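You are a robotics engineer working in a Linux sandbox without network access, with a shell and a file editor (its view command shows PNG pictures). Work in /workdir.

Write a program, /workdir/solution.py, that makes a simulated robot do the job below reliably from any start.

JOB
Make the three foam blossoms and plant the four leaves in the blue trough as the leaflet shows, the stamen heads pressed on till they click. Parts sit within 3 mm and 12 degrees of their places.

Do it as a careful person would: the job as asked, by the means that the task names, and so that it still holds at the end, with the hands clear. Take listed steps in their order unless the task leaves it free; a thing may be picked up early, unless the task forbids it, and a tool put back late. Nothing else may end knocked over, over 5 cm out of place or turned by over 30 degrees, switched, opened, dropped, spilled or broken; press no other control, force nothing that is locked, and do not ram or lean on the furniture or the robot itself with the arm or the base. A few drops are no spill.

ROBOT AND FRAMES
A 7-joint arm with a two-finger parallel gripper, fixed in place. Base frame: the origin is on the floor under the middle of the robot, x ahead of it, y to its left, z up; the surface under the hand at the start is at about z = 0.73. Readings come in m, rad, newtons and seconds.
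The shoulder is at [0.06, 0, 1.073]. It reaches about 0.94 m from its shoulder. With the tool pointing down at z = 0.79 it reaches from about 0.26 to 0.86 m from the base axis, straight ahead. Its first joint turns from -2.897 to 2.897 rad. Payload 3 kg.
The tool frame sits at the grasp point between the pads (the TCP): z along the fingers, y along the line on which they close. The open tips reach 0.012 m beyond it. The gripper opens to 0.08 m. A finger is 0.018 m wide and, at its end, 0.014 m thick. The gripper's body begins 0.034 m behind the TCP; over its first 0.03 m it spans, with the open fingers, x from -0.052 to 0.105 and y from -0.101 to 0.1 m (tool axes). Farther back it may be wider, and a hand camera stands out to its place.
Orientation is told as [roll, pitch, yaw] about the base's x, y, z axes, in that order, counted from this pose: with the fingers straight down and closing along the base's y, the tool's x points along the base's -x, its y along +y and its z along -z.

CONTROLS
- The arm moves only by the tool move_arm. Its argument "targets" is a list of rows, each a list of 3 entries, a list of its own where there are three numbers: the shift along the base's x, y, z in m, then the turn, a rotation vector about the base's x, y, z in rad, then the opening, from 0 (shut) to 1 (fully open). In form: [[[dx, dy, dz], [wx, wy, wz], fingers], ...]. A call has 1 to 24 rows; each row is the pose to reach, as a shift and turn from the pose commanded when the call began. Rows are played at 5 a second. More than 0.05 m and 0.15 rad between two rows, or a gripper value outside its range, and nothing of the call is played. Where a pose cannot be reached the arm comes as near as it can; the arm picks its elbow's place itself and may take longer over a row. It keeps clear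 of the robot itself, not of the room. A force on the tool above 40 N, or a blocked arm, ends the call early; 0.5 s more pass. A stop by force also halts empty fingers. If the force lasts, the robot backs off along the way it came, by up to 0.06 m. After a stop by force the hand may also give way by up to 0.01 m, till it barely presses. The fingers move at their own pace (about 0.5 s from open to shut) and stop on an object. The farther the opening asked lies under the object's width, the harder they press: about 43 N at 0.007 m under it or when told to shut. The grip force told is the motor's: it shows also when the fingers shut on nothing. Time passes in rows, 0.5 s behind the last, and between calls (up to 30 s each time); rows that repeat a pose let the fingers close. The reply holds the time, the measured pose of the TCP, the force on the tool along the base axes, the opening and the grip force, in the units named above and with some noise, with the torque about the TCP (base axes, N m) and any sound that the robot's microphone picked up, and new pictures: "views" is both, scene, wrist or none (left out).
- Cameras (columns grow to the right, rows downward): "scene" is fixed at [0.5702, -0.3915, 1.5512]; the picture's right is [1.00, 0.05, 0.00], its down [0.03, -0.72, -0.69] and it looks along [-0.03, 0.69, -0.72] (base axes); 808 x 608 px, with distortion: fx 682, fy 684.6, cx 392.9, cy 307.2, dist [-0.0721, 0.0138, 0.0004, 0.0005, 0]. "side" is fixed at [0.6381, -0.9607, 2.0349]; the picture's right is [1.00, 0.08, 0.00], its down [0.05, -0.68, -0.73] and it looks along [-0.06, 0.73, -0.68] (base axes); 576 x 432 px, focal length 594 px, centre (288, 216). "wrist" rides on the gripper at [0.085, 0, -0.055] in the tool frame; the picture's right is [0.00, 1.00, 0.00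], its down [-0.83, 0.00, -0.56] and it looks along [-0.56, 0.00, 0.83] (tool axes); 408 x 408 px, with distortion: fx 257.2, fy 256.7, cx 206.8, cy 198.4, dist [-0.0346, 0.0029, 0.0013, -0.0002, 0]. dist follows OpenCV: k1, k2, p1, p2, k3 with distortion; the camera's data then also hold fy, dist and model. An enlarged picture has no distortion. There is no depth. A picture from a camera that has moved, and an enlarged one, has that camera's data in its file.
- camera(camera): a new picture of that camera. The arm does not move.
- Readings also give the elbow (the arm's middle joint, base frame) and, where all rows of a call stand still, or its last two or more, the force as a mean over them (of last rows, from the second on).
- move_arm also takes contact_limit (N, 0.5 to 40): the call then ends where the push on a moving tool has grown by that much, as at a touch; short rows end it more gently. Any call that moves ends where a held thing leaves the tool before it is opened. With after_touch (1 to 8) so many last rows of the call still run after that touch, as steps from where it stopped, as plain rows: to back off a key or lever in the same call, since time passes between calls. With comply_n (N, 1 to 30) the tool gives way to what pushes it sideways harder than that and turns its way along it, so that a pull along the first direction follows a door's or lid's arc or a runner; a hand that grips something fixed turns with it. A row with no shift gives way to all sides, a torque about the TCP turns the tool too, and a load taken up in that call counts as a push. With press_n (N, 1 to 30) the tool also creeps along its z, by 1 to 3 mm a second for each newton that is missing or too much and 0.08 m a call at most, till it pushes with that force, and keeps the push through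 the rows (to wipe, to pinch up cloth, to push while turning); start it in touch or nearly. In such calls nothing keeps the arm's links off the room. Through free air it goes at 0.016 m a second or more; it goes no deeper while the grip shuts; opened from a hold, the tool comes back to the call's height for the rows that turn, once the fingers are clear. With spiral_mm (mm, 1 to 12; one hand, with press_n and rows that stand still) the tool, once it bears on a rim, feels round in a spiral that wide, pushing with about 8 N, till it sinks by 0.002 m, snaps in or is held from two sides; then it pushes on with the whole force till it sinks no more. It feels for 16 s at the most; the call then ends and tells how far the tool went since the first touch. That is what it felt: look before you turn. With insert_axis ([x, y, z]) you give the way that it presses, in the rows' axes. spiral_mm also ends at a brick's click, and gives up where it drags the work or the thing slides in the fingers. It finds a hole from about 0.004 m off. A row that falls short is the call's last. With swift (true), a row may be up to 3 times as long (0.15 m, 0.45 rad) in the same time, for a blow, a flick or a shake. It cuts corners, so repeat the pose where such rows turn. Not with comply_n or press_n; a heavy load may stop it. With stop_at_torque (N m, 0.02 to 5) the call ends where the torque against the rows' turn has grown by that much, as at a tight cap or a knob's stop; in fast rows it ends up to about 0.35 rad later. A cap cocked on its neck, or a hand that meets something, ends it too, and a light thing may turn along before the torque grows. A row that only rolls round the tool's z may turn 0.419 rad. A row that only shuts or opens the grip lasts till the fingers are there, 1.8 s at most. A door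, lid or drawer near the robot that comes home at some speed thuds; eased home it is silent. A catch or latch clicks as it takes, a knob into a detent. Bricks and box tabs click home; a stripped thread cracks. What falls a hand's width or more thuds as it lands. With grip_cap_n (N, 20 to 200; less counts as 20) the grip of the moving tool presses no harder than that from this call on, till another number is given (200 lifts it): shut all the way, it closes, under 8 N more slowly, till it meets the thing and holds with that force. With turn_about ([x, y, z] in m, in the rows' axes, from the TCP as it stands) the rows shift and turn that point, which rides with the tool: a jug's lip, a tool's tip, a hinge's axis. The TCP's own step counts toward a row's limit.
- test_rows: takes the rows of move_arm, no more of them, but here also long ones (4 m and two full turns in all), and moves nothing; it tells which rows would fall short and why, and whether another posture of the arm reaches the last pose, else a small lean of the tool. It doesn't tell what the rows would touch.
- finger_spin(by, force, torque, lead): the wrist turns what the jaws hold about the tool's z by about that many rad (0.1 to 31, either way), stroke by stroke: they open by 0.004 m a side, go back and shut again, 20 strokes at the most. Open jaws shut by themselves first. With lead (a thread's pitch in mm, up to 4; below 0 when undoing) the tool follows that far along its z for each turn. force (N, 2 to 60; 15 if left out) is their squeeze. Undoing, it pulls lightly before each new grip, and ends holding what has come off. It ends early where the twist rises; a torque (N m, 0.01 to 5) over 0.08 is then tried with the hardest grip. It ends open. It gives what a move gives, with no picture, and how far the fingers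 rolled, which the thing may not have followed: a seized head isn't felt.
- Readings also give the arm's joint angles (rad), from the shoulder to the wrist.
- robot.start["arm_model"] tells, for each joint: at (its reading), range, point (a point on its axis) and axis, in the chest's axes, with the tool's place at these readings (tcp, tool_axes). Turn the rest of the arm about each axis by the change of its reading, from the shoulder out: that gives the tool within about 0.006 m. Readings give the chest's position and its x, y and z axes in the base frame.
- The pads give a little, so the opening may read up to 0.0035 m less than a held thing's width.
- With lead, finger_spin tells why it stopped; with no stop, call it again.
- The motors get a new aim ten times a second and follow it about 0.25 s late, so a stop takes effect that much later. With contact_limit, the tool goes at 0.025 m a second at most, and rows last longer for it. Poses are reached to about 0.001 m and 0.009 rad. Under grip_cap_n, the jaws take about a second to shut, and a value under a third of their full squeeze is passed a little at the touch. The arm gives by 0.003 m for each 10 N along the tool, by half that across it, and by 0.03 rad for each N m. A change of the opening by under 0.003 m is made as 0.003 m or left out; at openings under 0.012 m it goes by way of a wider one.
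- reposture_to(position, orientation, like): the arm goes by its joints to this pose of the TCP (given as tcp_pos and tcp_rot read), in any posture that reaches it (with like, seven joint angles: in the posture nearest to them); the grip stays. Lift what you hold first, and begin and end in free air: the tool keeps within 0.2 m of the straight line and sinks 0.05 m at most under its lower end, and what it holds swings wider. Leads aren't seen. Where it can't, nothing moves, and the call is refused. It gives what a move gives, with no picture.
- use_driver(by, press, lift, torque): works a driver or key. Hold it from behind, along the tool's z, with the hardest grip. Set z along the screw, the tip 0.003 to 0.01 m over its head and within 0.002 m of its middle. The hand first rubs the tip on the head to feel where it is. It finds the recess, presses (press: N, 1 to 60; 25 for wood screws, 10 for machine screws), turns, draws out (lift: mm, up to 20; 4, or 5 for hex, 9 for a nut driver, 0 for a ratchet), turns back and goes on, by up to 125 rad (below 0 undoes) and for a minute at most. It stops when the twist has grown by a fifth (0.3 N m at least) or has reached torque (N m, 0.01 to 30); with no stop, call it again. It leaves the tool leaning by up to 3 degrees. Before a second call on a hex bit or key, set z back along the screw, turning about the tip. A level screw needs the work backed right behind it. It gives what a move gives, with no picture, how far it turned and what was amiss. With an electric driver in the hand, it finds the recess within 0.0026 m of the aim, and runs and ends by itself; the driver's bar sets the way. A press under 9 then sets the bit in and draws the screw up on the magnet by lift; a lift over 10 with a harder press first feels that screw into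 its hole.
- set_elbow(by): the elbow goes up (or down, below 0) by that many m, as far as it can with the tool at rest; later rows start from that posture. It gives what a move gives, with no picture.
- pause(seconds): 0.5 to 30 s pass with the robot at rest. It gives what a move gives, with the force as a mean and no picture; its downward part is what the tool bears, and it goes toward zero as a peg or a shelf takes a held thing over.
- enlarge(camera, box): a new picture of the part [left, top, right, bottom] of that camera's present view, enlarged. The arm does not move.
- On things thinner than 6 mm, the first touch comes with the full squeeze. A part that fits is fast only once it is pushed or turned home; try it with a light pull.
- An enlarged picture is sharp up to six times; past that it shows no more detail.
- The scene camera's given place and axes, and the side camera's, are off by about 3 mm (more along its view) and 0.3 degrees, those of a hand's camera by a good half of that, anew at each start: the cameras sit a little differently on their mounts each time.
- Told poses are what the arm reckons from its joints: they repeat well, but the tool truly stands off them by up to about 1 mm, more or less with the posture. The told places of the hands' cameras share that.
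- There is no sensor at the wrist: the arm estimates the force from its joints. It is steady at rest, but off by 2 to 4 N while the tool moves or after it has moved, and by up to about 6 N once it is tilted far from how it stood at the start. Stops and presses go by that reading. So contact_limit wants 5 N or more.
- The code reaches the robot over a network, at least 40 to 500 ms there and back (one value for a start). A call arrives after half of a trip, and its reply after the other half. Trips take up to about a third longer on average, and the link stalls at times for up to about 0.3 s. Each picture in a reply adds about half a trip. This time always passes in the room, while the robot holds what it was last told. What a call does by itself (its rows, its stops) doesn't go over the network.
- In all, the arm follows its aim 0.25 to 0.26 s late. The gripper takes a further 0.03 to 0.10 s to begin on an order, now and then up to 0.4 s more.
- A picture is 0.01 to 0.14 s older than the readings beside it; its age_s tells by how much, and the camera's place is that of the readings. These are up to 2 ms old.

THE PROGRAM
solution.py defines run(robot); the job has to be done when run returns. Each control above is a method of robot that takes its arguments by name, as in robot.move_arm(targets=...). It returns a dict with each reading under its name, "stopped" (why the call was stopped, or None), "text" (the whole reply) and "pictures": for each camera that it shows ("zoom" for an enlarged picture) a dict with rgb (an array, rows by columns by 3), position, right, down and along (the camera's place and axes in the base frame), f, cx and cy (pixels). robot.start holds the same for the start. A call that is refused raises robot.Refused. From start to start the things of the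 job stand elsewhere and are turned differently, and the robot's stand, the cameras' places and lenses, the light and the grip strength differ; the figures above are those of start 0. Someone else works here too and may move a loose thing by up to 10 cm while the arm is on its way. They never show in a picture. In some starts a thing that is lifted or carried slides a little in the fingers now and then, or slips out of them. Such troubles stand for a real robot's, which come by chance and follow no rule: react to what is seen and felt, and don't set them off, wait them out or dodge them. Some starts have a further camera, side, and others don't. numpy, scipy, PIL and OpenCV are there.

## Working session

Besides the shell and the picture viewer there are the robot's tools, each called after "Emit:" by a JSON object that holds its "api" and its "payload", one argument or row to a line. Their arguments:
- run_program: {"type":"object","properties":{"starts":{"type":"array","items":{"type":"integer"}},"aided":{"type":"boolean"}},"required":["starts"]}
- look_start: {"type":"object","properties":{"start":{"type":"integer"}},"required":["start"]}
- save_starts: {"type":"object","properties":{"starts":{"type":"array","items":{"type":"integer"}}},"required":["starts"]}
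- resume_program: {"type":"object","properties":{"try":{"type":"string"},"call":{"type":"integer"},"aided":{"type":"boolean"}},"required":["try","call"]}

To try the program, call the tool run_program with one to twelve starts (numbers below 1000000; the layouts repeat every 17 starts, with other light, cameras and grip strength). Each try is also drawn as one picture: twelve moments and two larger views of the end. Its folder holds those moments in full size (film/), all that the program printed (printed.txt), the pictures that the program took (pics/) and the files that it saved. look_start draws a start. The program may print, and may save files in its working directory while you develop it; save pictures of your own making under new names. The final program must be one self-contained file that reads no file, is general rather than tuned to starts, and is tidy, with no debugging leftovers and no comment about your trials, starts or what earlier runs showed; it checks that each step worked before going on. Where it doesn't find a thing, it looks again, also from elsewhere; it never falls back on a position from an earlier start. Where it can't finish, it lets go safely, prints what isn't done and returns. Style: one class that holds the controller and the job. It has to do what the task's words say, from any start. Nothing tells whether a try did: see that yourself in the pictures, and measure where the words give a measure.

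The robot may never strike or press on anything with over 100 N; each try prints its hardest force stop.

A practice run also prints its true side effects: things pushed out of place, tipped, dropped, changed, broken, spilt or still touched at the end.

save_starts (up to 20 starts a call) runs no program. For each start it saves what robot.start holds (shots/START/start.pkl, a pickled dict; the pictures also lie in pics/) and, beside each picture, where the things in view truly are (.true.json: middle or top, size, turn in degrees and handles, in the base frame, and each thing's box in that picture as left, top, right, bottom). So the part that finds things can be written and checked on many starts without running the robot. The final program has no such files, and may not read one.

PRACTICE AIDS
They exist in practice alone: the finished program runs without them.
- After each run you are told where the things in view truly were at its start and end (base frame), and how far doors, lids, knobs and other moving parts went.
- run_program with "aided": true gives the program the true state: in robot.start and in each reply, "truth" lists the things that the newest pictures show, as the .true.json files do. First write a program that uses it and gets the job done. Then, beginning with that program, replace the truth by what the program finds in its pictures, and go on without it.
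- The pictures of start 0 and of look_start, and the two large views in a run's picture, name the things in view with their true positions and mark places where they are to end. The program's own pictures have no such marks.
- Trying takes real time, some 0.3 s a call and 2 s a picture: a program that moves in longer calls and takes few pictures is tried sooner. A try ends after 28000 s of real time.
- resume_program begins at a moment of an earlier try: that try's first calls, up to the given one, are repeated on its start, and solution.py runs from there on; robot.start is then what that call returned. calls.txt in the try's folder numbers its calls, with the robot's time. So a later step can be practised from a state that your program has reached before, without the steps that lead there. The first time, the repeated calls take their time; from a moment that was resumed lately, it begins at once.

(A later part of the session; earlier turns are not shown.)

```bash
cd /workdir && cat src/j_grasp.py src/q_job.py
```

```text
# ---------------------------------------------------------------- ways to hold the parts (mm and degrees)

PAD, SIGHT_TO_PADS = box_corners(FINGER[0])[:, ::2], unit([-85, 0, 63])


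def pinches(sides, leans, pasts, lows):
    """Tool poses in a part's frame that close across its axis, each with the camera on either hand: coming from a
    side, leaning so far off the axis, the pads reaching so far past the axis and so low along it."""
    side, lean, past, low = [a.ravel() for a in np.meshgrid(sides, leans, pasts, lows)]
    tools, rounds = np.tile(np.eye(4), (2, len(side), 1, 1))
    tools[:, :3, :3] = Rotation.from_rotvec(np.outer(np.radians(lean), [0, 1, 0])).as_matrix() @ POINTING_DOWN[:3, :3]
    tools[:, :3:2, 3] = np.column_stack([-past, low]) * MM - (tools[:, :3:2, :3:2] @ PAD.T).min(2)
    rounds[:, :3, :3] = Rotation.from_rotvec(np.outer(np.radians(side), UP)).as_matrix()
    return np.concatenate([rounds @ tools, rounds @ tools @ spin(180)])


def grasp_set(tools, cost, width, grip, spread):
    """Grasps of a place that wide, with the opening that holds it and the one with which the hand comes and goes."""
    return [Record(tools=tools, cost=cost + np.zeros(len(tools)), width=width * MM, grip=grip * MM, spread=spread * MM,
                   askew=np.eye(4))]


def shank_grasps(span, width, grip, spread, lows):
    """Grasps of a round shank between two heights; the more of it lies on the pads, the better."""
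    tools = pinches(0, range(0, 181, 10), (2.2, 3.4, 4.8, 8), lows)
    axis = carried(inverse(tools), np.outer(np.arange(*span, 0.5) * MM, UP))
    axis[..., 1] = 7 * MM
    covered = (np.clip(-box_gap(axis, FINGER[0]) / (4 * MM), 0, 1) ** 2).sum(1) / 2
    tools, cost = tools[covered > 0.7], 5 / (0.7 + covered[covered > 0.7])
    return [grasp_set(spin(side) @ tools, cost, width, grip, spread)[0] for side in range(0, 360, 10)]


def stalk_grasps():
    """Grasps of the leaf's shank with which the fingers keep off the blade even as they sink into the foam."""
    grasps = joined(shank_grasps((0, 17), 12, 0, 21, (-17, -14, -11, -9.6, -8.4, -7.2, -5, -3, 1, 3, 6)))
    points = mesh([blade("leaf")], 1).points
    root = points[np.abs(points[:, 0] - 7.5 * MM) < 2.6 * MM]
    gaps = [points_gap(tools, 6.3 * MM, 0.012, root) for tools in np.array_split(grasps.tools, 50)]
    return [chosen(grasps, np.concatenate(gaps) > 0)]


def brush_grasps():
    """Grasps of the stamen head's brush with which the camera sees it from the side, and so how it leans."""
    grasps = joined(shank_grasps((11, 23), 17, 0, 25, (0, 3, 6, 9, 11)))
    aside = np.degrees(np.arccos(np.abs(grasps.tools[:, 2, :3] @ SIGHT_TO_PADS)))
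    return rated(grasps, np.where(aside > 20, (np.maximum(0, 60 - aside) / 25) ** 2, np.inf))


def blade_grasps():
    """Grasps of the leaf by the faces of its blade, from all round."""
    tools = [pose(np.array([radius, 0, height]) * MM) @ turn([0, -np.radians(slope), 0]) @ spin(side)
             @ turn([np.pi / 2, 0, 0]) @ pose(UP * (past * MM - PAD_TIP)) @ spin(flip)
             for radius, height, slope in ((17, 19, 23), (27, 22.5, 16), (37, 24.5, 8)) for side in range(0, 360, 10)
             for past in (-2, 2) for flip in (0, 180)]
    return grasp_set(np.array(tools), 1, 1.5, 0, 16)


def rough_grasps(points, T):
    """Pinches at any slant with the widest of a part's points on the pads: good enough to move it where there is room."""
    turns = np.array([spin(yaw) @ POINTING_DOWN @ turn([roll, pitch, 0]) for yaw in range(0, 360, 10)
                      for roll in np.linspace(-0.36, 0.36, 7) for pitch in np.linspace(-0.75, 0.75, 11)])
    tools = inverse(pose(axes=T[:3, :3])) @ turns
    local = points @ tools[:, :3, :3]
    ends = [np.average(local, 1, np.exp(side * local[..., 1:2] / (0.4 * MM)) * np.ones(3)) for side in (-1, 1)]
    span, middle = np.abs(ends[1] - ends[0]) / MM, (ends[0] + ends[1]) / 2
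    skew, grasps = np.hypot(span[:, 0], span[:, 2]) / span[:, 1], []
    for aside in (-6, -3, 0, 3, 6):
        for past in (1.5, 2.5, 4, 6):
            margin = np.minimum(PAD_HALF / MM - abs(aside) - span[:, 0] / 2, past - span[:, 2] / 2)
            good = (margin > 0) & (skew < 0.5)
            placed = tools[good]
            placed[:, :3, 3] = np.einsum("nij,nj->ni", placed[:, :3, :3], middle[good] + [aside * MM, 0, past * MM - PAD_TIP])
            width = span[good, 1] + 0.8
            grasps += grasp_set(placed, 4 * skew[good] + 3 / (1 + margin[good]), width, 0.86 * width, width + 6)
    return joined(grasps)


def slanted(grasps, rolls, yaws):
    """The grasps with the pads set askew and the fingers opened just enough: the part comes into line as they close."""
    pivot, skewed = pose(UP * 0.008), []
    for roll, yaw in [(roll, yaw) for roll in rolls for yaw in yaws]:
        width = grasps.width + 0.016 * np.hypot(roll, yaw) ** 1.3 * np.where(grasps.width < 3 * MM, 1.8, 1)
        askew = pivot @ turn([roll, 0, yaw]) @ inverse(pivot)
        skewed.append(Record(tools=grasps.tools @ askew, askew=askew, grip=grasps.grip, width=width, spread=width + 6 * MM,
                             cost=grasps.cost + 1 + 3 * np.hypot(roll, yaw)))
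    return joined(skewed)


def makeshift_grasps(part):
    """Sets of grasps, each less sure than the last, for a part that is hard to get at."""
    if part.kind != "leaf":
        yield rough_grasps(MODELS[part.kind].hull, part.pose)
        return
    yield slanted(GRASPS["leaf"], (-0.4, 0, 0.4), (-0.4, 0, 0.4))
    yield slanted(joined(blade_grasps()), np.linspace(-0.5, 0.5, 11), np.linspace(-0.8, 0.8, 9))
    points = mesh([blade("leaf")], 1).points
    yield joined([rough_grasps(spread_out(points[np.abs(points[:, 0] - radius * MM) < 4 * MM], 40), part.pose)
                  for radius in (17, 23, 29, 36)])


def rim_grasps(side, low, width, grip, aside=0.0):
    """Grasps of a layer by its rim: upright, and, for one that lies on its face, from its back."""
    grasps = []
    for lean, height in [(lean, low - lean / 12) for lean in (0, 9, 18, 27)] + [(180, -5), (168, -7), (156, -8)]:
        past = (PAD_HALF * abs(np.cos(np.radians(lean))) + 0.006 * np.sin(np.radians(lean))) / MM
        tools = np.concatenate([pinches(np.arange(5) * 72 + side + half, lean, past + sign * aside, height + up)
                                for half, sign in ((0, -1), (180, 1)) for up in (0, 1.5)])
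        for roll in (0, -9, 9):
            cost = (min(lean, 180 - lean) / 22) ** 2 + abs(roll) / 8 + 0.1 * (tools[:, 2, 3] - tools[:, 2, 3].min()) / MM
            grasps += grasp_set(tools @ pose(UP * 0.005) @ turn([np.radians(roll), 0, 0]) @ pose(UP * -0.005), cost,
                                width, grip, 1.05 * width + 10)
    return grasps


def joined(grasps):
    return Record(**{name: np.concatenate([np.resize(getattr(each, name), (len(each.tools), *shape)) for each in grasps])
                     for name, shape in dict(tools=(4, 4), askew=(4, 4), cost=(), width=(), grip=(), spread=()).items()})


def chosen(grasps, index):
    return Record(**{name: values[index] for name, values in vars(grasps).items()})


def rated(grasps, cost):
    """The grasps with a further cost, less those for which it is endless."""
    return chosen(Record(**{**vars(grasps), "cost": grasps.cost + cost}), np.isfinite(cost))


def clear_of(kind, grasps):
    """Those grasps with which the fingers keep off the rest of the part as they come and as they close."""
    points, gaps = spread_out(MODELS[kind].points, 200), [[]]
    for first in range(0, len(grasps.cost), 500):
        some = chosen(grasps, slice(first, first + 500))
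        closed = np.maximum(some.width + 2 * MM, 5.5 * MM)
        gaps.append(np.min([points_gap(some.tools @ pose(UP * -back), some.spread if back else closed, some.spread, points)
                            for back in (0, 0.012, 0.024)], 0))
    gap = np.concatenate(gaps)
    return rated(grasps, np.where(gap > 0, np.maximum(0, 1 - gap / MM), np.inf))


GRASPS = dict(
    calyx=joined(rim_grasps(0, 3.2, 32.6, 29.7, 1)), large=joined(rim_grasps(90, 4, 56.5, 47)),
    medium=joined(rim_grasps(90, 6, 47, 39)), small=joined(rim_grasps(90, 7, 38.3, 33.2)),
    leaf=clear_of("leaf", joined(stalk_grasps() + blade_grasps())),
    head=brush_grasps())


def pinch_point(kind, seat):
    """The point of a part, seated so in the fingers, about which it may swivel."""
    if kind == "leaf":
        return inverse(seat)[:3, 3]
    points = MODELS[kind].hull
    return np.mean([np.average(points, 0, np.exp(side * apply(seat, points)[:, 1] / MM)) for side in (-1, 1)], 0)


def held_fit(kind, seat, view, squash):
    """Fits a part in the fingers, which may have slid down or swivelled from its seat there. The picture tells little
    of a head's or calyx's distance, so that is left to the seat."""
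    leaf, axes, pivot = kind == "leaf", view.tool[:3, :3], pinch_point(kind, seat)
    ways = dict(leaf=dict(shift=2), calyx=dict(shift=(0.1, 1, 1), axes=axes),
                head=dict(shift=(1.2, 1.2, 0.15), reaches=FINE_REACHES)).get(kind, dict(shift=(1.2, 1.2, 0.8)))
    best, good = Record(fit=-1), dict(leaf=0.86, calyx=0.86, head=0.7).get(kind, 0.78)
    for drop, tip in [(drop, tip) for drop in (0, 3, 6, 10, -3) for tip in (0, -0.15, 0.15, -0.3, 0.3, -0.47, 0.47)]:
        guess = nudged(view.tool @ seat, np.r_[-UP * drop * MM, axes[:, 1] * tip], pivot)
        fit = Record(pose=guess)
        for _ in range(1 + leaf):
            fit = refine(MODELS[kind], fit.pose, [view], tilt=6, twist=6, pivot=pivot, axis=axes[:, 1], squash=squash,
                         squash_doubt=0.1 * squash + 1e-5, **ways)
        if fit.fit > best.fit + (0.01 if leaf else 0.05):
            best = Record(**vars(fit), seat=inverse(view.tool) @ (fit.pose if leaf else guess))
        if best.fit > good:
            break
    return best


def lean_cost(arm, tools):
    """A first, quick rating of the tool's poses: upright is best; out of reach or in the table won't do."""
    cost, index = np.full(len(tools), np.inf), np.flatnonzero((tools[:, 2, 2] < 0) & within_reach(arm, tools))
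    ends = carried(tools[index], np.array([(-PAD_HALF, 0, PAD_TIP), (PAD_HALF, 0, PAD_TIP), (0.1, 0, -0.05)]))
    index = index[room_gap(ends).min(1) > 0]
    cost[index] = (np.degrees(np.arccos(np.minimum(-tools[index, 2, 2], 1))) / 60) ** 2
    return cost


def backed_off(tools, share=1.0):
    """The poses drawn back along the fingers: twice as far if these lie low, as then a leaf's blade may rest on them."""
    out = np.array(tools)
    out[..., :3, 3] -= out[..., :3, 2] * share * APPROACH * (1 + (out[..., 2:3, 2] > -0.5))
    return out


def crowding_cost(tools, spread, fixed, loose):
    """Rates the room that the open hand has at the poses, and on its way out along the fingers."""
    cost = np.zeros(len(tools))
    for share, wanted in ((0, 0.5), (0.17, 2.5), (0.5, 4), (1, 6)):
        left = np.flatnonzero(np.isfinite(cost))
        for index in np.array_split(left, len(left) // 2000 + 1):
            out = backed_off(tools[index], share)
            gap, brush = hand_gap(out, spread[index], fixed) / MM, nearby_gap(out, spread[index], loose) / MM
            cost[index] += np.where((gap > 0.3) & (brush > -5),
                                    np.maximum(0, 1 - gap / wanted) + np.maximum(0, 1 - brush / 3) ** 2, np.inf)
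    return cost


# ---------------------------------------------------------------- where the parts go

APPROACH, HOVER, HEAD_HEIGHT = 35 * MM, 9 * MM, 24.7 * MM
LANE = boxes((-150, 150, 50, 160, -60, 100))[0]
# Where to try for a hole or a pin, one after another: along the camera's sight and across it.
TRIES = np.array([(0, 0), (1, 0), (0.3, 1.3), (0.3, -1.3), (-1.3, 0), (2.3, 0)]) * MM
SEATS = dict(calyx=0, large=11.9, medium=18.5, small=25.3, head=32.5)
# How high over its seat a part may be let go (mm), the best first.
RELEASES = dict(leaf=(0,), calyx=(1.5, 4, 7), large=(3, 6, 9), medium=(3, 6, 9), small=(3, 6, 8), head=(1.6,))
# How a part may be laid down, and what that costs. A layer let go on its edge drops on its back.
RESTS = dict(leaf=[(turn([side * np.radians(tilt), 0, 0]) @ spin(side * roll), cost) for side in (-1, 1)
                   for tilt, roll, cost in ((90, 20, 0), (90, 5, 2), (110, 10, 3), (130, 10, 4), (65, 15, 3))],
             head=[(turn([0, 1.48, 0]) @ spin(roll), 0) for roll in range(0, 360, 20)],
             **dict.fromkeys(LAYERS, [(np.eye(4), 0)] + [(turn([0, tilt, 0]) @ spin(roll), 2 + 2 * tilt)
                                                         for tilt in (0.9, 1.25, 1.5) for roll in range(0, 72, 18)]))


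def make_slots():
    """The places of all parts, in the leaflet's order. The left leaf is the last, as its hole is the best stand."""
    slots = [Record(kind="leaf", name=f"leaf {k + 1}", mouth=0.0,
                    pose=pose(np.r_[HOLES[k], 0] * MM) @ spin(LEAF_HEADINGS[k])) for k in (3, 2, 1, 0)]
    return slots + [Record(kind=kind, name=f"{NAMES[kind]} of blossom {k + 1}", mouth=(z + PIN_LENGTH) * MM,
                           pose=pose(np.array([x, y, z + SEATS[kind]]) * MM) @ spin(LAYER_HEADINGS.get(kind, 0)))
                    for kind in SEATS for k, (x, y, z) in enumerate(STEMS)]


def make_target(T, cost, role, mouth):
    """A pose in which to let a part go, the way out from there, and how far along it the part comes to the mouth."""
    return Record(pose=T, cost=cost, role=role, rise=max(0.0, mouth - T[2, 3]), way=UP if role == "rest" else T[:3, 2])


def is_at(kind, T, place):
    """Whether a part is near enough to its place; a stamen head may still be waiting to be pressed on."""
    tilt, twist = tilt_and_twist(kind, T, place)
    return distance(T, place) < (3.2 if kind == "head" else 2.2) * MM and np.hypot(tilt, 1.3 * twist) < 10.5


def home_targets(slot, trough):
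    mouth = slot.mouth + (LEAF_PIN if slot.kind == "leaf" else 0)
    return [make_target(shifted(trough @ slot.pose, UP * height * MM) @ spin(yaw), 0.4 * k, "home", mouth)
            for k, height in enumerate(RELEASES[slot.kind]) for yaw in range(0, 360, max(20, SYMMETRY[slot.kind]))]


def stand_targets(trough):
    """A leaf stuck into a hole, if need be leaning; best turned so that it can be taken again from above."""
    targets, above = [], pinches(180, 0, 3.6, 6)
    for place in (pose(np.r_[hole, 0] * MM) @ spin(yaw) for hole in HOLES for yaw in range(0, 360, 20)):
        cramped = hand_gap(place @ above, 0.021, STEM_POINTS).max() < 3 * MM
        targets += [make_target(trough @ place @ turn(bearing(side * 110 + 90) * np.radians(tilt)),
                                2 + 3 * cramped + (tilt / 10) ** 2, "stand", LEAF_PIN)
                    for tilt, side in [(0, 1)] + [(tilt, side) for tilt in (5, 9, 12, 16) for side in (-1, 1)]]
    return targets


def pairings(targets, grasps, pairs):
    """For numbered pairs of a target and a grasp: the tool's poses, and how far a leaf must stay out of a stand
    for the pads to clear the soil."""
    target, grasp = np.divmod(pairs, len(grasps.cost))
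    tools = targets.poses[target] @ grasps.tools[grasp]
    lowest = tools[:, 2, 3] + PAD_TIP * tools[:, 2, 2] - np.abs(tools[:, 2, :2]) @ [PAD_HALF, 0.017]
    lifts = np.maximum(0.5 * MM, MM - lowest) * targets.stands[target]
    tools[:, :3, 3] += lifts[:, None] * targets.poses[target, :3, 2]
    return tools, lifts


def rest_targets(part, spots):
    """The part laid down at the spots, in a handy way or else as it lies now."""
    targets = []
    for rest, cost in RESTS[part.kind] + [(pose(axes=part.pose[:3, :3]), 6)]:
        points = apply(rest, MODELS[part.kind].hull)
        resting = shifted(rest, -np.r_[points[:, :2].mean(0), points[:, 2].min()])
        targets += [make_target(pose(spot + UP * drop * MM) @ spin(yaw) @ resting, 15 + cost + 0.3 * k + drop / 2, "rest", -1)
                    for k, spot in enumerate(spots) for yaw in range(0, 360, 60) for drop in (1.2, 5)]
    return targets

    # ------------------------------------------------------------ planning

    def free_spots(self, near):
        """A few clear places on the mat, away from all that is tall, and in easy reach."""
        spots = np.array([(x, y, MAT[2, 1]) for x in np.arange(-0.37, 0.34, 0.02) for y in np.arange(-0.14, 0.09, 0.02)])
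        spots, points = spots[support_height(spots) == MAT[2, 1]], np.concatenate([EDGES, self.things()])
        low, tall = [cKDTree(some[:, :2]).query(spots[:, :2])[0] for some in (points, points[points[:, 2] > -0.01])]
        reach = np.linalg.norm((spots - self.arm.points[0])[:, :2], axis=1)
        cost = (np.maximum(0, 0.05 - low) * 100 + np.maximum(0, 0.11 - tall) * 40 + np.maximum(0.08, np.abs(reach - 0.58)) * 12
                + np.linalg.norm(spots - near, axis=1))
        best = []
        for _ in range(3):
            best.append(spots[cost.argmin()])
            cost += np.linalg.norm(spots - best[-1], axis=1) < 0.07
        return best

    def targets(self, slot, part):
        """The poses in which the part might be let go: in its place, or where it can be taken better."""
        others = cKDTree(np.concatenate([self.fixed_points(), self.loose_points(part)]))
        aside = part.rests + (stand_targets(self.trough) if part.kind == "leaf" else [])
        aside = [target for target in aside if others.query(part_points(part, target.pose))[0].min() > 0.008]
        return aside + (home_targets(slot, self.trough) if slot.name else [])

    def reach_costs(self, tools):
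        """Postures for the poses, and their costs; the hand must also get away from there, upwards and backwards."""
        postures, cost = self.best_postures(tools, self.things())
        for away in (shifted(tools, UP * 0.045), backed_off(tools)):
            after, reached = solve(self.arm, away, postures, 10)
            cost += np.where(reached & (np.abs(after - postures).max(1) < 0.6), strain(self.arm, after) / 2, np.inf)
        return postures, cost

    def best_placing(self, part, grasps, targets):
        """The cheapest pair of a grasp and a target, with the arm's postures for taking and for setting down."""
        count, best = len(grasps.cost), Record(cost=np.inf)
        table = Record(poses=np.array([each.pose for each in targets]), stands=np.array([each.role == "stand" for each in targets]))
        cost = np.add.outer([target.cost for target in targets], grasps.cost).ravel()
        for first in range(0, len(cost), 20000):
            pairs = np.arange(first, min(first + 20000, len(cost)))
            tools, lifts = pairings(table, grasps, pairs)
            cost[pairs] += lean_cost(self.arm, tools) + np.where(lifts < 0.0105, 0.04 * (lifts / MM) ** 2, np.inf)
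        order, fixed, loose = np.flatnonzero(np.isfinite(cost)), self.fixed_points(), self.loose_points(part)
        first, taking = np.tile(self.posture, (count, 1)), np.full(count, 0 if part is self.held else np.nan)
        for batch in np.array_split(order[np.argsort(cost[order])], len(order) // 150 + 1):
            if not len(batch) or cost[batch[0]] > best.cost - 0.8:
                break
            batch = batch[~np.isinf(taking[batch % count])]
            cost[batch] += crowding_cost(pairings(table, grasps, batch)[0], grasps.spread[batch % count], fixed, loose)
            batch = batch[np.argsort(cost[batch])[:min(50, np.sum(cost[batch] < best.cost))]]
            if not len(batch):
                continue
            new = np.unique(batch[np.isnan(taking[batch % count])] % count)
            if len(new):
                first[new], taking[new] = self.reach_costs(part.pose @ grasps.tools[new])
            tools, lifts = pairings(table, grasps, batch)
            last, setting = self.reach_costs(tools)
            total = cost[batch] + taking[batch % count] + setting
            if total.min() < best.cost:
                k = total.argmin()
                target, grasp = Record(**vars(targets[batch[k] // count])), batch[k] % count
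                target.pose, target.rise = shifted(target.pose, target.way * lifts[k]), target.rise - lifts[k]
                best = Record(cost=total[k], grasp=chosen(grasps, grasp), target=target, first=first[grasp], last=last[k])
        return best if best.cost < np.inf else None

    def possible(self, part, grasps):
        """Those of the grasps for which there is room."""
        lift = UP * np.clip(-room_gap(apply(part.pose, MODELS[part.kind].vertices)).min(), -MM, MM)
        grasps = rated(grasps, lean_cost(self.arm, shifted(part.pose, lift) @ grasps.tools))
        return rated(grasps, crowding_cost(shifted(part.pose, lift) @ grasps.tools, grasps.spread, self.fixed_points(),
                                           self.loose_points(part)))

    def plan(self, part, slot):
        """The grasp that takes the part farthest towards its place. After setbacks, chance has a say."""
        part.rests = rest_targets(part, self.free_spots(middle_of(part)))
        targets, whim = self.targets(slot, part), self.random.normal(size=(3, 3)) * min(1.2, 0.4 * self.setbacks(part))
        grasps = self.possible(part, GRASPS[part.kind])
        placing = self.best_placing(part, rated(grasps, np.sum(grasps.tools[:, :3, :3] * whim, (1, 2))), targets)
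        for grasps in makeshift_grasps(part) if not placing else []:
            grasps = self.possible(part, grasps)
            grasps = rated(grasps, np.sum(grasps.tools[:, :3, :3] * whim, (1, 2)))
            if part.kind == "leaf":
                grasps = clear_of("leaf", grasps)
            placing = self.best_placing(part, chosen(grasps, np.argsort(grasps.cost)[:600]),
                                        [target for target in targets if target.role == "rest"])
            if placing:
                break
        if not placing:
            raise Trouble(f"no way to take the {NAMES[part.kind]}")
        return placing

    def setbacks(self, part):
        return sum(np.linalg.norm(point - middle_of(part)) < 0.03 for point in self.awkward)
```

```bash
cd /workdir && cat src/p_ctrl.py src/h_parts.py dbg.py
```

```text
# ---------------------------------------------------------------- the controller and the job

SURVEY = ((-440, 60), (-440, -160), (-250, -160), (-250, 60), (0, 90), (-70, -160), (110, -160), (240, 70), (290, -160),
          (430, -160), (430, 70))


class Trouble(Exception):
    """A step that could not be done as planned."""


class Missing(Exception):
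    """A part that is nowhere to be seen."""


class Florist:
    """Poses are kept in the frame in which the trough was found, which stands at self.world in the robot's base frame."""

    def __init__(self, robot):
        self.robot = robot
        self.trough, self.mount, self.bias, self.clicks = np.eye(4), np.eye(4), np.zeros(3), 0
        self.set_world(np.eye(4), robot.start)
        self.lens = robot.start["pictures"]["wrist"]
        self.camera = inverse(self.tool) @ make_view(self.lens).told
        self.opening = FULL_OPENING
        self.loose, self.planted, self.held, self.awkward = [], {}, None, []
        self.leaflet = LEAFLET + np.array([(-60, 40), (0, 0), (0, 0)]) * MM
        self.random = np.random.default_rng(0)

    # ------------------------------------------------------------ moving

    def set_world(self, world, reply):
        self.world, self.arm = world, make_arm(self.robot.start, world)
        self.note(reply)

    def note(self, reply):
        self.reply, self.posture = reply, np.array(reply["joint angles"])
        told = pose(reply["tcp_pos"], Rotation.from_euler("xyz", reply["tcp_rot"]).as_matrix()) @ POINTING_DOWN
        self.tool = inverse(self.world) @ told
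        self.clicks += bool(re.search("heard:.*(snap|click)", reply.get("text", "")))

    def move(self, goal, pace=0.04, rest=0, **limits):
        """Goes straight to the goal, at so many metres a row. False if it was stopped by a touch."""
        for _ in range(8):
            shift = self.world[:3, :3] @ (goal[:3, 3] - self.tool[:3, 3])
            roll = self.world[:3, :3] @ rotation_between(self.tool, goal)
            count = int(max(np.linalg.norm(shift) / pace, np.linalg.norm(roll) / 0.14)) + 1
            shares = np.minimum(np.arange(1, count + rest + 1) / count, 1)[:24]
            rows = [[list(shift * share), list(roll * share), self.opening / FULL_OPENING] for share in shares]
            self.note(self.robot.move_arm(targets=rows, **limits))
            stopped = self.reply["stopped"]
            if stopped and "held thing" not in stopped:
                return False
            if not stopped and shares[-1] == 1:
                break
        if distance(self.tool, goal) > 0.01:
            raise Trouble("a pose is out of reach")
        return True

    def align(self, goal):
        """Comes as near to the goal as the arm can."""
        for _ in range(4):
            if not self.move(goal, 0.005, 1) or distance(self.tool, goal) < 0.45 * MM:
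                break

    def step(self, rise, rows=3, **limits):
        """Shifts the arm's aim up or down, wherever the tool itself has got to."""
        self.note(self.robot.move_arm(targets=[[[0, 0, rise], [0, 0, 0], self.opening / FULL_OPENING]] * rows, **limits))

    def set_fingers(self, opening, force=20):
        self.opening = float(np.clip(opening, 0, FULL_OPENING))
        for _ in range(4):
            self.step(0, 5, grip_cap_n=force)
            if not self.reply["stopped"]:
                break

    def fixed_points(self):
        return np.concatenate([apply(self.trough, TROUGH_POINTS), leaflet_ends(self.leaflet)]
                              + [part_points(part) for part in self.planted.values()])

    def loose_points(self, but=None):
        return np.concatenate([np.zeros((0, 3))] + [part_points(part) for part in self.loose if part is not but])

    def things(self):
        """Points of the stems and of all parts that are not in the hand."""
        return np.concatenate([self.fixed_points(), self.loose_points()])

    def path_gap(self, path):
        """The least room along a path of postures, relative to what is wanted there."""
        steps = np.concatenate([np.linspace(a, b, int(np.abs(b - a).max() / 0.025) + 2)
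                                for a, b in zip(path, path[1:])])
        tools, things = forward(self.arm, steps)[0], self.things()
        gap = np.minimum(hand_gap(tools, self.opening, things), arm_gap(self.arm, steps, things))
        if self.held:
            load = carried(tools, part_points(self.held, self.held.in_hand)[::3])
            gap = np.minimum(gap, np.minimum(room_gap(load), cKDTree(things).query(load)[0] - 3 * MM).min(1))
        gone = np.r_[0, np.cumsum(np.abs(np.diff(steps, axis=0)).max(1))]
        wanted = np.minimum(0.03, np.minimum(gap[0] + 0.1 * gone, gap[-1] + 0.1 * (gone[-1] - gone)))
        return float((gap - wanted).min())

    def raised(self, posture, height):
        tool = forward(self.arm, posture[None])[0][0]
        inward = unit((self.arm.points[0] - tool[:3, 3]) * [1, 1, 0])
        return solve(self.arm, shifted(tool, (UP + 0.15 * inward) * height), posture[None], 15)[0][0]

    def route(self, posture):
        routes = []
        for first, second in ((0, 0), (0.04, 0.04), (0.09, 0.03), (0.03, 0.09), (0.1, 0.1), (0.17, 0.17), (0.27, 0.27)):
            via = [self.raised(self.posture, first), self.raised(posture, second)] if first else []
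            path = [self.posture] + via + [posture]
            routes.append((self.path_gap(path), path))
            if routes[-1][0] > -3 * MM:
                return path
        gap, path = max(routes, key=lambda route: route[0])
        if gap < -20 * MM:
            raise Trouble("no free way")
        return path

    def travel(self, posture):
        """Goes to the posture through free air, by the joints where the robot will, else in short straight moves."""
        path = self.route(posture)
        steps = [step for a, b in zip(path, path[1:]) for step in np.linspace(a, b, int(np.abs(b - a).max() / 1.0) + 2)[1:]]
        for step in steps:
            goal = self.world @ forward(self.arm, step[None])[0][0] @ POINTING_DOWN
            try:
                self.note(self.robot.reposture_to(position=list(goal[:3, 3]), like=list(step),
                                                  orientation=list(Rotation.from_matrix(goal[:3, :3]).as_euler("xyz"))))
                free = not self.reply["stopped"] or "held thing" in self.reply["stopped"]
            except self.robot.Refused:
                free = all(self.move(tool) for tool in forward(self.arm, np.linspace(self.posture, step, 5)[1:])[0])
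            if not free:
                raise Trouble("the arm was stopped on its way")

    def best_postures(self, tools, things):
        """For each pose the easiest posture that reaches it and keeps clear, and its cost."""
        postures, reached = postures_for(self.arm, tools, self.posture)
        clear = arm_gap(self.arm, postures.reshape(-1, 7), things).reshape(reached.shape) > 0
        cost = 0.12 * np.linalg.norm(postures - self.posture, axis=2) + strain(self.arm, postures)
        cost = np.where(reached & clear, cost, np.inf)
        return postures[np.arange(len(tools)), cost.argmin(1)], cost.min(1)

    # ------------------------------------------------------------ looking

    def snap(self, point, radius):
        """An enlarged picture of the hand camera, of so many metres round the point."""
        lens, size = self.lens, len(self.lens["rgb"])
        local = apply(inverse(self.tool @ self.camera), point)
        depth = max(local[2], 0.03)
        half = int(np.clip(radius / depth * lens["f"], size / 12, size / 2))
        u, v = np.clip(local[:2] / depth * lens["f"] + [lens["cx"], lens["cy"]], half, size - half).astype(int).tolist()
        reply = self.robot.enlarge(camera="wrist", box=[u - half, v - half, u + half, v + half])
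        view = make_view(reply["pictures"]["zoom"])
        view.told = shifted(view.told, -self.bias)
        view.tool = inverse(self.world) @ view.told @ inverse(self.camera)
        view.eye = view.tool @ self.camera @ self.mount
        view.screens = [(view.tool, np.concatenate([finger_boxes(self.reply["grip_width"]), PALM[:1]])),
                        (self.trough, TROUGH[None]), (np.eye(4), RACK[None]), (SHEAR, self.leaflet[None])]
        return view

    def others(self, part=None):
        """The parts whose poses are known, but for this one."""
        return [other for other in (*self.planted.values(), *self.loose) if other.sure and other is not part]

    def trough_view(self, view, trough):
        """The view with the parts left out that might be mistaken for the edges of the trough, if it stands so."""
        shown = [make_part(part.kind, trough @ inverse(self.trough) @ part.pose, True) for part in self.planted.values()]
        shown += [make_part(self.held.kind, view.tool @ self.held.in_hand, True)] if self.held else []
        view = behind(view, shown + self.loose)
        view.screens = [view.screens[0], (trough, TROUGH[None] + [6 * MM, -6 * MM]), *view.screens[2:]]
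        return view

    def slack(self, point):
        """How far the trough stands off its reckoned place, which differs a little with the arm's posture;
        None if it isn't there."""
        view = self.trough_view(self.snap(point, 0.11), self.trough)
        fit = refine(MODELS["trough"], self.trough, [view], (2, 1.2, 0.7, 0.5), shift=0.6, tilt=0.01, twist=0.01)
        return fit.pose[:3, 3] - self.trough[:3, 3] if fit.fit > 0.7 and distance(fit.pose, self.trough) < 1.5 * MM else None

    def follow_trough(self):
        """Measures the trough anew, as it stands loose, and takes along what is in it."""
        views, fits = [], []
        for reach in (0.3, 0.22):
            views.append(self.look(self.trough[:3, 3], 0.17, reach, views, (60, 90)))
        bare = Record(**{**vars(views[0]), "screens": views[0].screens[:1]})
        for guess in (self.trough, inverse(self.world) @ spotted_trough(bare, self.world).pose):
            T = levelled(trough_near(bare, guess).pose, 0)
            fits.append(refine(MODELS["trough"], T, [self.trough_view(view, T) for view in views], shift=1, tilt=0.01, twist=0.5))
        best = max(fits, key=lambda fit: fit.fit)
        if best.fit < 0.6:
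            raise Trouble("the trough was lost from sight")
        shift = levelled(best.pose, 0) @ inverse(self.trough)
        for part in self.planted.values():
            part.pose = shift @ part.pose
        self.trough = shift @ self.trough

    def look(self, point, radius, reach=0.16, earlier=(), slopes=(55, 90), pointing=None):
        """Takes the camera to a free place within reach of the point, unlike the earlier views, for a picture."""
        tools = np.array([spin(yaw) @ POINTING_DOWN @ turn([0, pitch, 0]) @ turn([roll, 0, 0]) for yaw in range(0, 360, 30)
                          for pitch in (-0.3, 0, 0.3, 0.6, 0.9) for roll in (-0.4, 0, 0.4)])
        eyes = tools @ self.camera
        tools[:, :3, 3] = point - reach * eyes[:, :3, 2] - eyes[:, :3, 3]
        sights, things = eyes[:, :3, 2], self.things()
        slope = np.degrees(np.arcsin(-sights[:, 2]))
        cost = np.abs(slope - np.clip(slope, *slopes)) / 20 + self.random.random(len(tools)) / 20
        for view in earlier:
            cost += np.maximum(0, 40 - np.degrees(np.arccos(sights @ unit(point - view.eye[:3, 3]) * 0.999))) / 15
        if pointing is not None:
            cost += 8 * np.linalg.norm(tools[:, :3, 2] - pointing, axis=1) ** 2
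        for side in ((0.02, 0, 0), (-0.02, 0, 0), (0, 0.02, 0), (0, -0.02, 0)):
            cost += screened(point - reach * sights, point + side, ROOM[2:4]) / 2
        cost += 0.1 * np.arccos(np.clip((np.einsum("nij,ij->n", tools[:, :3, :3], self.tool[:3, :3]) - 1) / 2, -1, 1))
        usable = np.flatnonzero(within_reach(self.arm, tools) & (hand_gap(tools, self.opening, things) > 0.015))
        usable = usable[np.argsort(cost[usable])[:30]]
        if len(usable):
            postures, effort = self.best_postures(tools[usable], things)
            if np.isfinite(effort.min()):
                self.travel(postures[np.argmin(cost[usable] + effort)])
                self.step(0, 1)
                return self.snap(point, radius)
        if reach > 0.45:
            raise Trouble("no place to look from")
        return self.look(point, radius, reach + 0.05, earlier, slopes, pointing)

    def find_trough(self):
        """Finds the trough with the room's cameras, then measures it and the hand camera's seat from near by."""
        for name in ("scene", "side", "wrist"):
            if name not in self.robot.start["pictures"]:
                continue
            view = make_view(self.robot.camera(camera=name)["pictures"][name])
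            best = spotted_trough(view, np.eye(4))
            if best.fit > 0.5 and self.measure_trough(levelled(best.pose, SOIL_HEIGHT)):
                view.eye = inverse(best.pose) @ view.told
                return self.find_leaflet(view)
        raise Trouble("the trough was not found")

    def measure_trough(self, world):
        """Looks at the trough with the hand leaning every way, which also tells how the camera sits on the hand."""
        self.set_world(world, self.reply)
        views, tools = [], []
        for lean, degrees in ((0, 0), (50, 90), (50, 160), (50, 220), (0, 180), (50, 320), (50, 20), (0, 0)):
            point = np.array([-0.09 * bearing(degrees)[0] * bool(views), 0, 0.02])
            reach = 0.18 if views else 0.3
            views.append(self.look(point, reach / 2, reach, pointing=unit(bearing(degrees) * np.tan(np.radians(lean)) - UP)))
            tools.append(self.world @ self.tool)
            if len(views) == 1:
                self.set_world(world @ levelled(trough_near(views[0], np.eye(4)).pose, 0), self.reply)
            views[-1].screens[0] = (tools[-1], views[-1].screens[0][1])
        self.camera, bias = camera_seat(tools, [view.told for view in views])
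        self.bias = self.bias + bias
        for view in views:
            view.told = shifted(view.told, -bias)
        world, self.mount, fit = calibrate(views, self.world, self.mount, (5, 3, 2, 1.2, 0.8, 0.5, 0.5))
        self.set_world(world, self.reply)
        return fit > 0.65

    def find_leaflet(self, overview):
        """Narrows down the room that is left free for the leaflet."""
        views = [overview, self.look(np.array([0.19, 0.15, -0.03]), 0.1, 0.24, slopes=(60, 90))]
        views[-1].screens.pop()
        best = max((refine(MODELS["leaflet"], pose((x, 0, 0)), views, (8, 5, 3, 2), shift=4, tilt=0.3, twist=0.5)
                    for x in np.arange(-0.06, 0.04, 0.01)), key=lambda fit: fit.fit)
        if best.fit > 0.6:
            self.leaflet = LEAFLET + np.array([best.pose[0, 3] + np.array([-6, 6]) * MM, (0, 0), (0, 0)])

    def sort_out(self, views, point, radius):
        """Replaces what was known of the loose parts about the point by what the views show."""
        self.loose = [part for part in self.loose if np.linalg.norm((middle_of(part) - point)[:2]) > radius]
        self.loose = merged(self.loose, parts_in(views, [make_part("stems", self.trough, True)] + self.others(), self.random))

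    def scan(self, point, radius=0.11):
        self.sort_out([self.look(point, 0.15, 0.27, slopes=(80, 90))], point, radius)

    def survey(self, scatter=0.0):
        """Looks over the whole work place for loose parts."""
        self.loose = []
        for x, y in SURVEY + self.random.normal(size=(len(SURVEY), 2)) * scatter:
            self.scan(np.array([x, y, -35]) * MM, 0)

    def search(self):
        """Looks everywhere again, from other places, and also round the stems."""
        self.survey(25)
        for x, y, _ in STEMS:
            self.inspect(apply(self.trough, np.array([x, y, 20]) * MM))

    def inspect(self, point):
        """Finds anew, from two sides, what lies about the point."""
        views = []
        for _ in range(2):
            views.append(self.look(point, 0.06, 0.16, views))
        self.sort_out(views, point, 0.042)


# ---------------------------------------------------------------- telling parts from what they lie on

BACKDROP_TINTS = np.array([(0.2, -0.32), (0.06, 0.03), (0.23, -0.26), (-0.06, 0.04), (0.04, -0.03)])


def backdrop(view):
    """What each pixel would show without the parts: 0 hidden or unknown, 1 wood, 2 mat, 3 soil, 4 trough, 5 floor."""
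    uv = np.dstack(np.meshgrid(*[np.arange(0.5, n, 2) for n in view.size]))
    eye, bench, mat, soil = view.eye[:3, 3], *[at_height(view, uv, box[2, 1]) for box in (BENCH, MAT, TROUGH)]
    label = np.where(bench[..., 1] < BENCH[1, 0], 5, 1)
    label[box_gap(mat, MAT) < 1e-6] = 2
    label[screened(eye, bench, ROOM[3:4] + [-MM, MM])] = 1
    to_trough = inverse(view.screens[1][0])
    label[screened(apply(to_trough, eye), apply(to_trough, bench), ROOM[2:3] + [-MM, MM])] = 4
    label[box_gap(apply(to_trough, soil) * [1, 1, 0] - 0.01 * UP, TROUGH) < -4.2 * MM] = 3
    for T, solids in (view.screens[-1], (np.eye(4), ROOM[4:])):
        label[screened(apply(inverse(T), eye), apply(inverse(T), bench), solids + [-3 * MM, 3 * MM])] = 0
    label[np.abs(bench[..., 0] + 0.02) > 0.592] = 0
    return cv2.resize(label.astype(np.uint8), tuple(view.size), interpolation=cv2.INTER_NEAREST)


def hand_mask(view):
    mask, (T, solids) = np.zeros(view.rgb.shape[:2], np.uint8), view.screens[0]
    for box in solids[:2 * len(FINGER)] + [-2 * MM, 2 * MM]:
        cv2.fillConvexPoly(mask, cv2.convexHull(pixels(view, apply(T, box_corners(box))).astype(np.int32)), 1)
    return mask > 0


def tints(view):
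    """Red and blue against green, as logarithms: these change little with shade."""
    logs = np.log(cv2.GaussianBlur(view.rgb.astype(np.float32), (0, 0), 0.9) + 6)
    return logs[..., ::2] - logs[..., 1:2]


def foreground(view):
    """The pixels that differ from the backdrop, and those of which nothing can be told."""
    label, tint, green = backdrop(view), tints(view), view.rgb[..., 1].astype(np.float32)
    grain = np.linalg.norm(at_height(view, view.centre, MAT[2, 1]) - view.eye[:3, 3]) / view.focal[0] / MM
    blind = (label == 0) | hand_mask(view)
    odd, borders = np.full(label.shape, 9.0), np.zeros(label.shape)
    for k, usual in enumerate(BACKDROP_TINTS, 1):
        plain = (label == k) & (np.linalg.norm(tint - usual, axis=2) < 0.22) & ~blind & (view.owner == 0)
        typical = np.median(np.vstack([tint[plain], np.tile(usual, (200, 1))]), 0)
        way = typical - usual
        share = np.clip((tint - usual) @ way / (way @ way + 1e-6), 0.6 * (np.linalg.norm(way) < 0.09), 1)
        differs = np.linalg.norm(tint - usual - share[..., None] * way, axis=2)
        if k == 1:
            paler = cv2.morphologyEx(cv2.blur(view.rgb[..., 2], (3, 3)), cv2.MORPH_TOPHAT, disc(11 / grain)) > 18
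            differs = np.where(view.rgb[..., 0] > 250, np.maximum(paler & (tint[..., 1] > -0.2), -0.36 - tint[..., 1]), differs)
        if k == 2 and plain.any():
            differs[green > 2.3 * np.median(green[plain])] = 1
        near = cv2.dilate((label == k).astype(np.uint8), disc(2.5 / grain)) > 0
        odd, borders = np.where(near, np.minimum(odd, differs), odd), borders + near
    mask = ((odd > np.where(borders > 1, 0.17, 0.12)) & ~blind).astype(np.uint8)
    mask = cv2.morphologyEx(mask, cv2.MORPH_OPEN, disc(0.7 / grain))
    return cv2.morphologyEx(mask, cv2.MORPH_CLOSE, disc(1.0 / grain)) > 0, blind


def disc(radius):
    return cv2.getStructuringElement(cv2.MORPH_ELLIPSE, (2 * max(1, int(round(radius))) + 1,) * 2)


import pickle,sys,time,traceback,os
np.set_printoptions(precision=4,suppress=True,linewidth=170)
cv2.setNumThreads(1)
_log=open('log.txt','w'); _t0=time.time(); _n=[0]; _last={}
def log(*a): print(*a,file=_log,flush=True)
def desc(T): return 'xyz%s yaw%.1f tilt%.1f'%(np.round(T[:3,3]/MM,1),heading(T[:3,0]),angle(T[:3,2],UP))
def pack(v):
    d=dict(vars(v)); d.pop('lab'); d.pop('owner',0); d['depth0']=cv2.imencode('.png',np.minimum(d.pop('depth')*1e4,65000).astype(np.uint16))[1]; d['rgb']=cv2.imencode('.png',v.rgb)[1]; return d
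def show(view,items,text=''):
    im=view.rgb[...,::-1].copy()
    for k,(m,T) in enumerate(items):
        for u in contour(view,m,T)[1]: cv2.circle(im,tuple(np.round(u*8).astype(int).tolist()),4,[(0,0,255),(255,0,255),(255,128,0)][k%3],-1,cv2.LINE_AA,3)
    _n[0]+=1; cv2.putText(im,'%d %s'%(_n[0],text),(2,16),0,.6,(255,255,255),2); cv2.imwrite('d%03d.jpg'%_n[0],im); pickle.dump((pack(view),[T for m,T in items]),open('d%03d.pkl'%_n[0],'wb')); return 'd%03d'%_n[0]
def state(f):
    r=f.reply; return '#%d t%.0f tcp%s ln%.0f w%.1f g%.1f F%s'%(f.robot.n,r['time_s'],np.round(f.tool[:3,3]/MM,1),angle(f.tool[:3,2],-UP),r['grip_width']/MM,r['finger_force'],np.round(f.world[:3,:3].T@r['wrist_force'],1))
def wrap(name,after=None,before=None,failed=None):
    old=getattr(Florist,name)
    def new(self,*a,**k):
        t=time.process_time()
        if before: before(self,*a,**k)
        try: r=old(self,*a,**k)
        except Trouble as e:
            if not hasattr(e,'seen'): e.seen=1; log('  !!',name,e,'|',state(self),failed(self,*a) if failed else '')
            raise
        if after: after(self,r,time.process_time()-t,*a,**k)
        return r
    setattr(Florist,name,new)
_refine=refine
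def refine(*a,**k):
    r=_refine(*a,**k); F=_last.setdefault('fits',[]); F.append(Record(**vars(r),model=a[0],views=a[2])); del F[:-60]; return r
def _snap(f,r,*a,**k): _last['view']=r
wrap('snap',_snap)
def lastfits(kind):
    F=[f for f in _last.get('fits',[]) if f.model is MODELS[kind]]; return [f for f in F if f.views[-1].rgb is F[-1].views[-1].rgb]
def bestfit(kind='trough'): return max(lastfits(kind),key=lambda f:f.fit,default=Record(fit=0,pose=np.eye(4),squash=0,views=[_last['view']]))
def showbest(kind,text):
    b=bestfit(kind); return 'fit%.2f n%d sq%.2f '%(b.fit,len(lastfits(kind)),b.squash)+' '.join(show(v,[(MODELS[kind],squashed(b.pose,v.tool[:3,1],b.squash)),(MODELS['trough'],v.screens[1][0])],text) for v in b.views)
wrap('plan',lambda f,r,t,part,slot: log(' plan %.1fs'%t,desc(part.pose),'->',r.target.role,desc(r.target.pose),'c%.1f'%r.cost,'G',np.round(r.grasp.tools[:3,3]/MM,1),'th%.0f ln%.0f w%.0f'%(angle(r.grasp.tools[:3,2],-UP),angle((part.pose@r.grasp.tools)[:3,2],-UP),r.grasp.width/MM)),failed=lambda f,p,s:desc(p.pose))
def _held(f,r,t):
    p=f.held; log('  held moved%.1f'%(r/MM),np.round(p.in_hand[:3,3]/MM,1),desc(p.pose),showbest(p.kind,'held'),state(f))
wrap('study_held',_held,failed=lambda f:showbest(f.held.kind,'held?'))
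wrap('take',failed=lambda f,p,pl:showbest(p.kind,'take?'))
def _sort(f,r,t,views,point,radius):
    L=[p for p in f.loose if in_picture(views[-1],pixels(views[-1],middle_of(p)))]
    if radius==0: [show(v,[(MODELS[p.kind],p.pose) for p in L if p.sure],'look') for v in views]; return
    log(' look%d %.1fs'%(len(views),t),np.round(point/MM),' '.join('%s%s%s'%(p.kind,'' if p.sure else '?',np.round(middle_of(p)[:2]/MM).astype(int)) for p in L),[show(v,[(MODELS[p.kind],p.pose) for p in L if p.sure],'look') for v in views])
wrap('sort_out',_sort)
wrap('survey',lambda f,r,t,*a: log('survey',{k:sum(p.kind==k and p.sure for p in f.loose) for k in COLOURS},'clues',sum(not p.sure for p in f.loose)))
wrap('find_leaflet',lambda f,r,t,v: log('leaflet',f.leaflet[0]/MM))
wrap('hover',lambda f,r,t,*a: log('  hover',r.role,desc(r.pose)))
wrap('lower',lambda f,r,t,T: log('  lower',r,state(f)))
wrap('press',lambda f,r,t,*a: log('  press',f.clicks,state(f)))
wrap('review',before=lambda f,slot: log(' review',slot.name,'#%d'%f.robot.n))
wrap('go'); wrap('put'); wrap('carry'); wrap('look')
wrap('sits_well',lambda f,r,t,p,slot,*a: log('  SITS' if r else '  !! sits badly','d%.1f a%.1f/%.1f'%(distance(p.pose,f.trough@slot.pose)/MM,*tilt_and_twist(p.kind,p.pose,f.trough@slot.pose)),desc(p.pose),showbest(p.kind,'sits')))
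wrap('pick_out',before=lambda f,slot: (log('== %s cpu%.0f real%.0f'%(slot.name,time.process_time(),time.time()-_t0),state(f)),save(f)))
wrap('recover',lambda f,r,t: log('  recovered',state(f)))
wrap('travel')
wrap('slack',lambda f,r,t,*a: log('  slack',np.round(r/MM,1),'fit%.2f'%bestfit().fit) if r is not None else log('  NO SLACK',np.round(bestfit().pose[:3,3]/MM,1),showbest('trough','slack')))
wrap('follow_trough',lambda f,r,t: log('  TROUGH',desc(f.trough)))
class Counted:
    def __init__(s,robot,n=0,start=None): s.r,s.n,s.Refused=robot,n,robot.Refused; s.start=start or robot.start
    def __getattr__(s,name):
        def call(**k):
            s.n+=1
            try: r=getattr(s.r,name)(**k)
            except s.Refused as e: log('    REFUSED',s.n,name,e,'from',np.array(getattr(s,'q',[])),'to',np.array(k.get('like',[])),np.array(k.get('position',[]))); raise
            if 'joint angles' in r: s.q=r['joint angles']
            if 'heard' in r['text']: log('    SOUND',s.n,[l for l in r['text'].split('\n') if 'heard' in l])
            if r.get('stopped'): log('    stop',s.n,r['stopped'][:90])
            return r
        return call
def save(f):
    d={k:v for k,v in vars(f).items() if k not in('robot','lens')}; d['reply']=None
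    pickle.dump(d,open('s%04d.pkl'%f.robot.n,'wb'))
def restore(robot,run,n):
    st=pickle.load(open('/workdir/runs/%s/start.pkl'%run,'rb'))
    f=Florist(Counted(robot,n,st)); vars(f).update(pickle.load(open('/workdir/runs/%s/s%04d.pkl'%(run,n),'rb'))); f.note(f.robot.pause(seconds=.5)); pickle.dump(st,open('start.pkl','wb')); return f
def fresh(robot):
    st=dict(robot.start); st['pictures']={'wrist':st['pictures']['wrist'],'scene':None}; pickle.dump(st,open('start.pkl','wb')); return Florist(Counted(robot))
def carry_on(f,kinds=("leaf","lane",*LAYERS,"head","leaf")):
    try:
        for kind in kinds: f.clear_lane() if kind=="lane" else f.complete(kind)
    except (Trouble,Missing) as e: log('GAVE UP',e); print('GAVE UP',e)
    f.step(.04)
    log('END',len(f.planted),state(f)); print('planted',len(f.planted))
```

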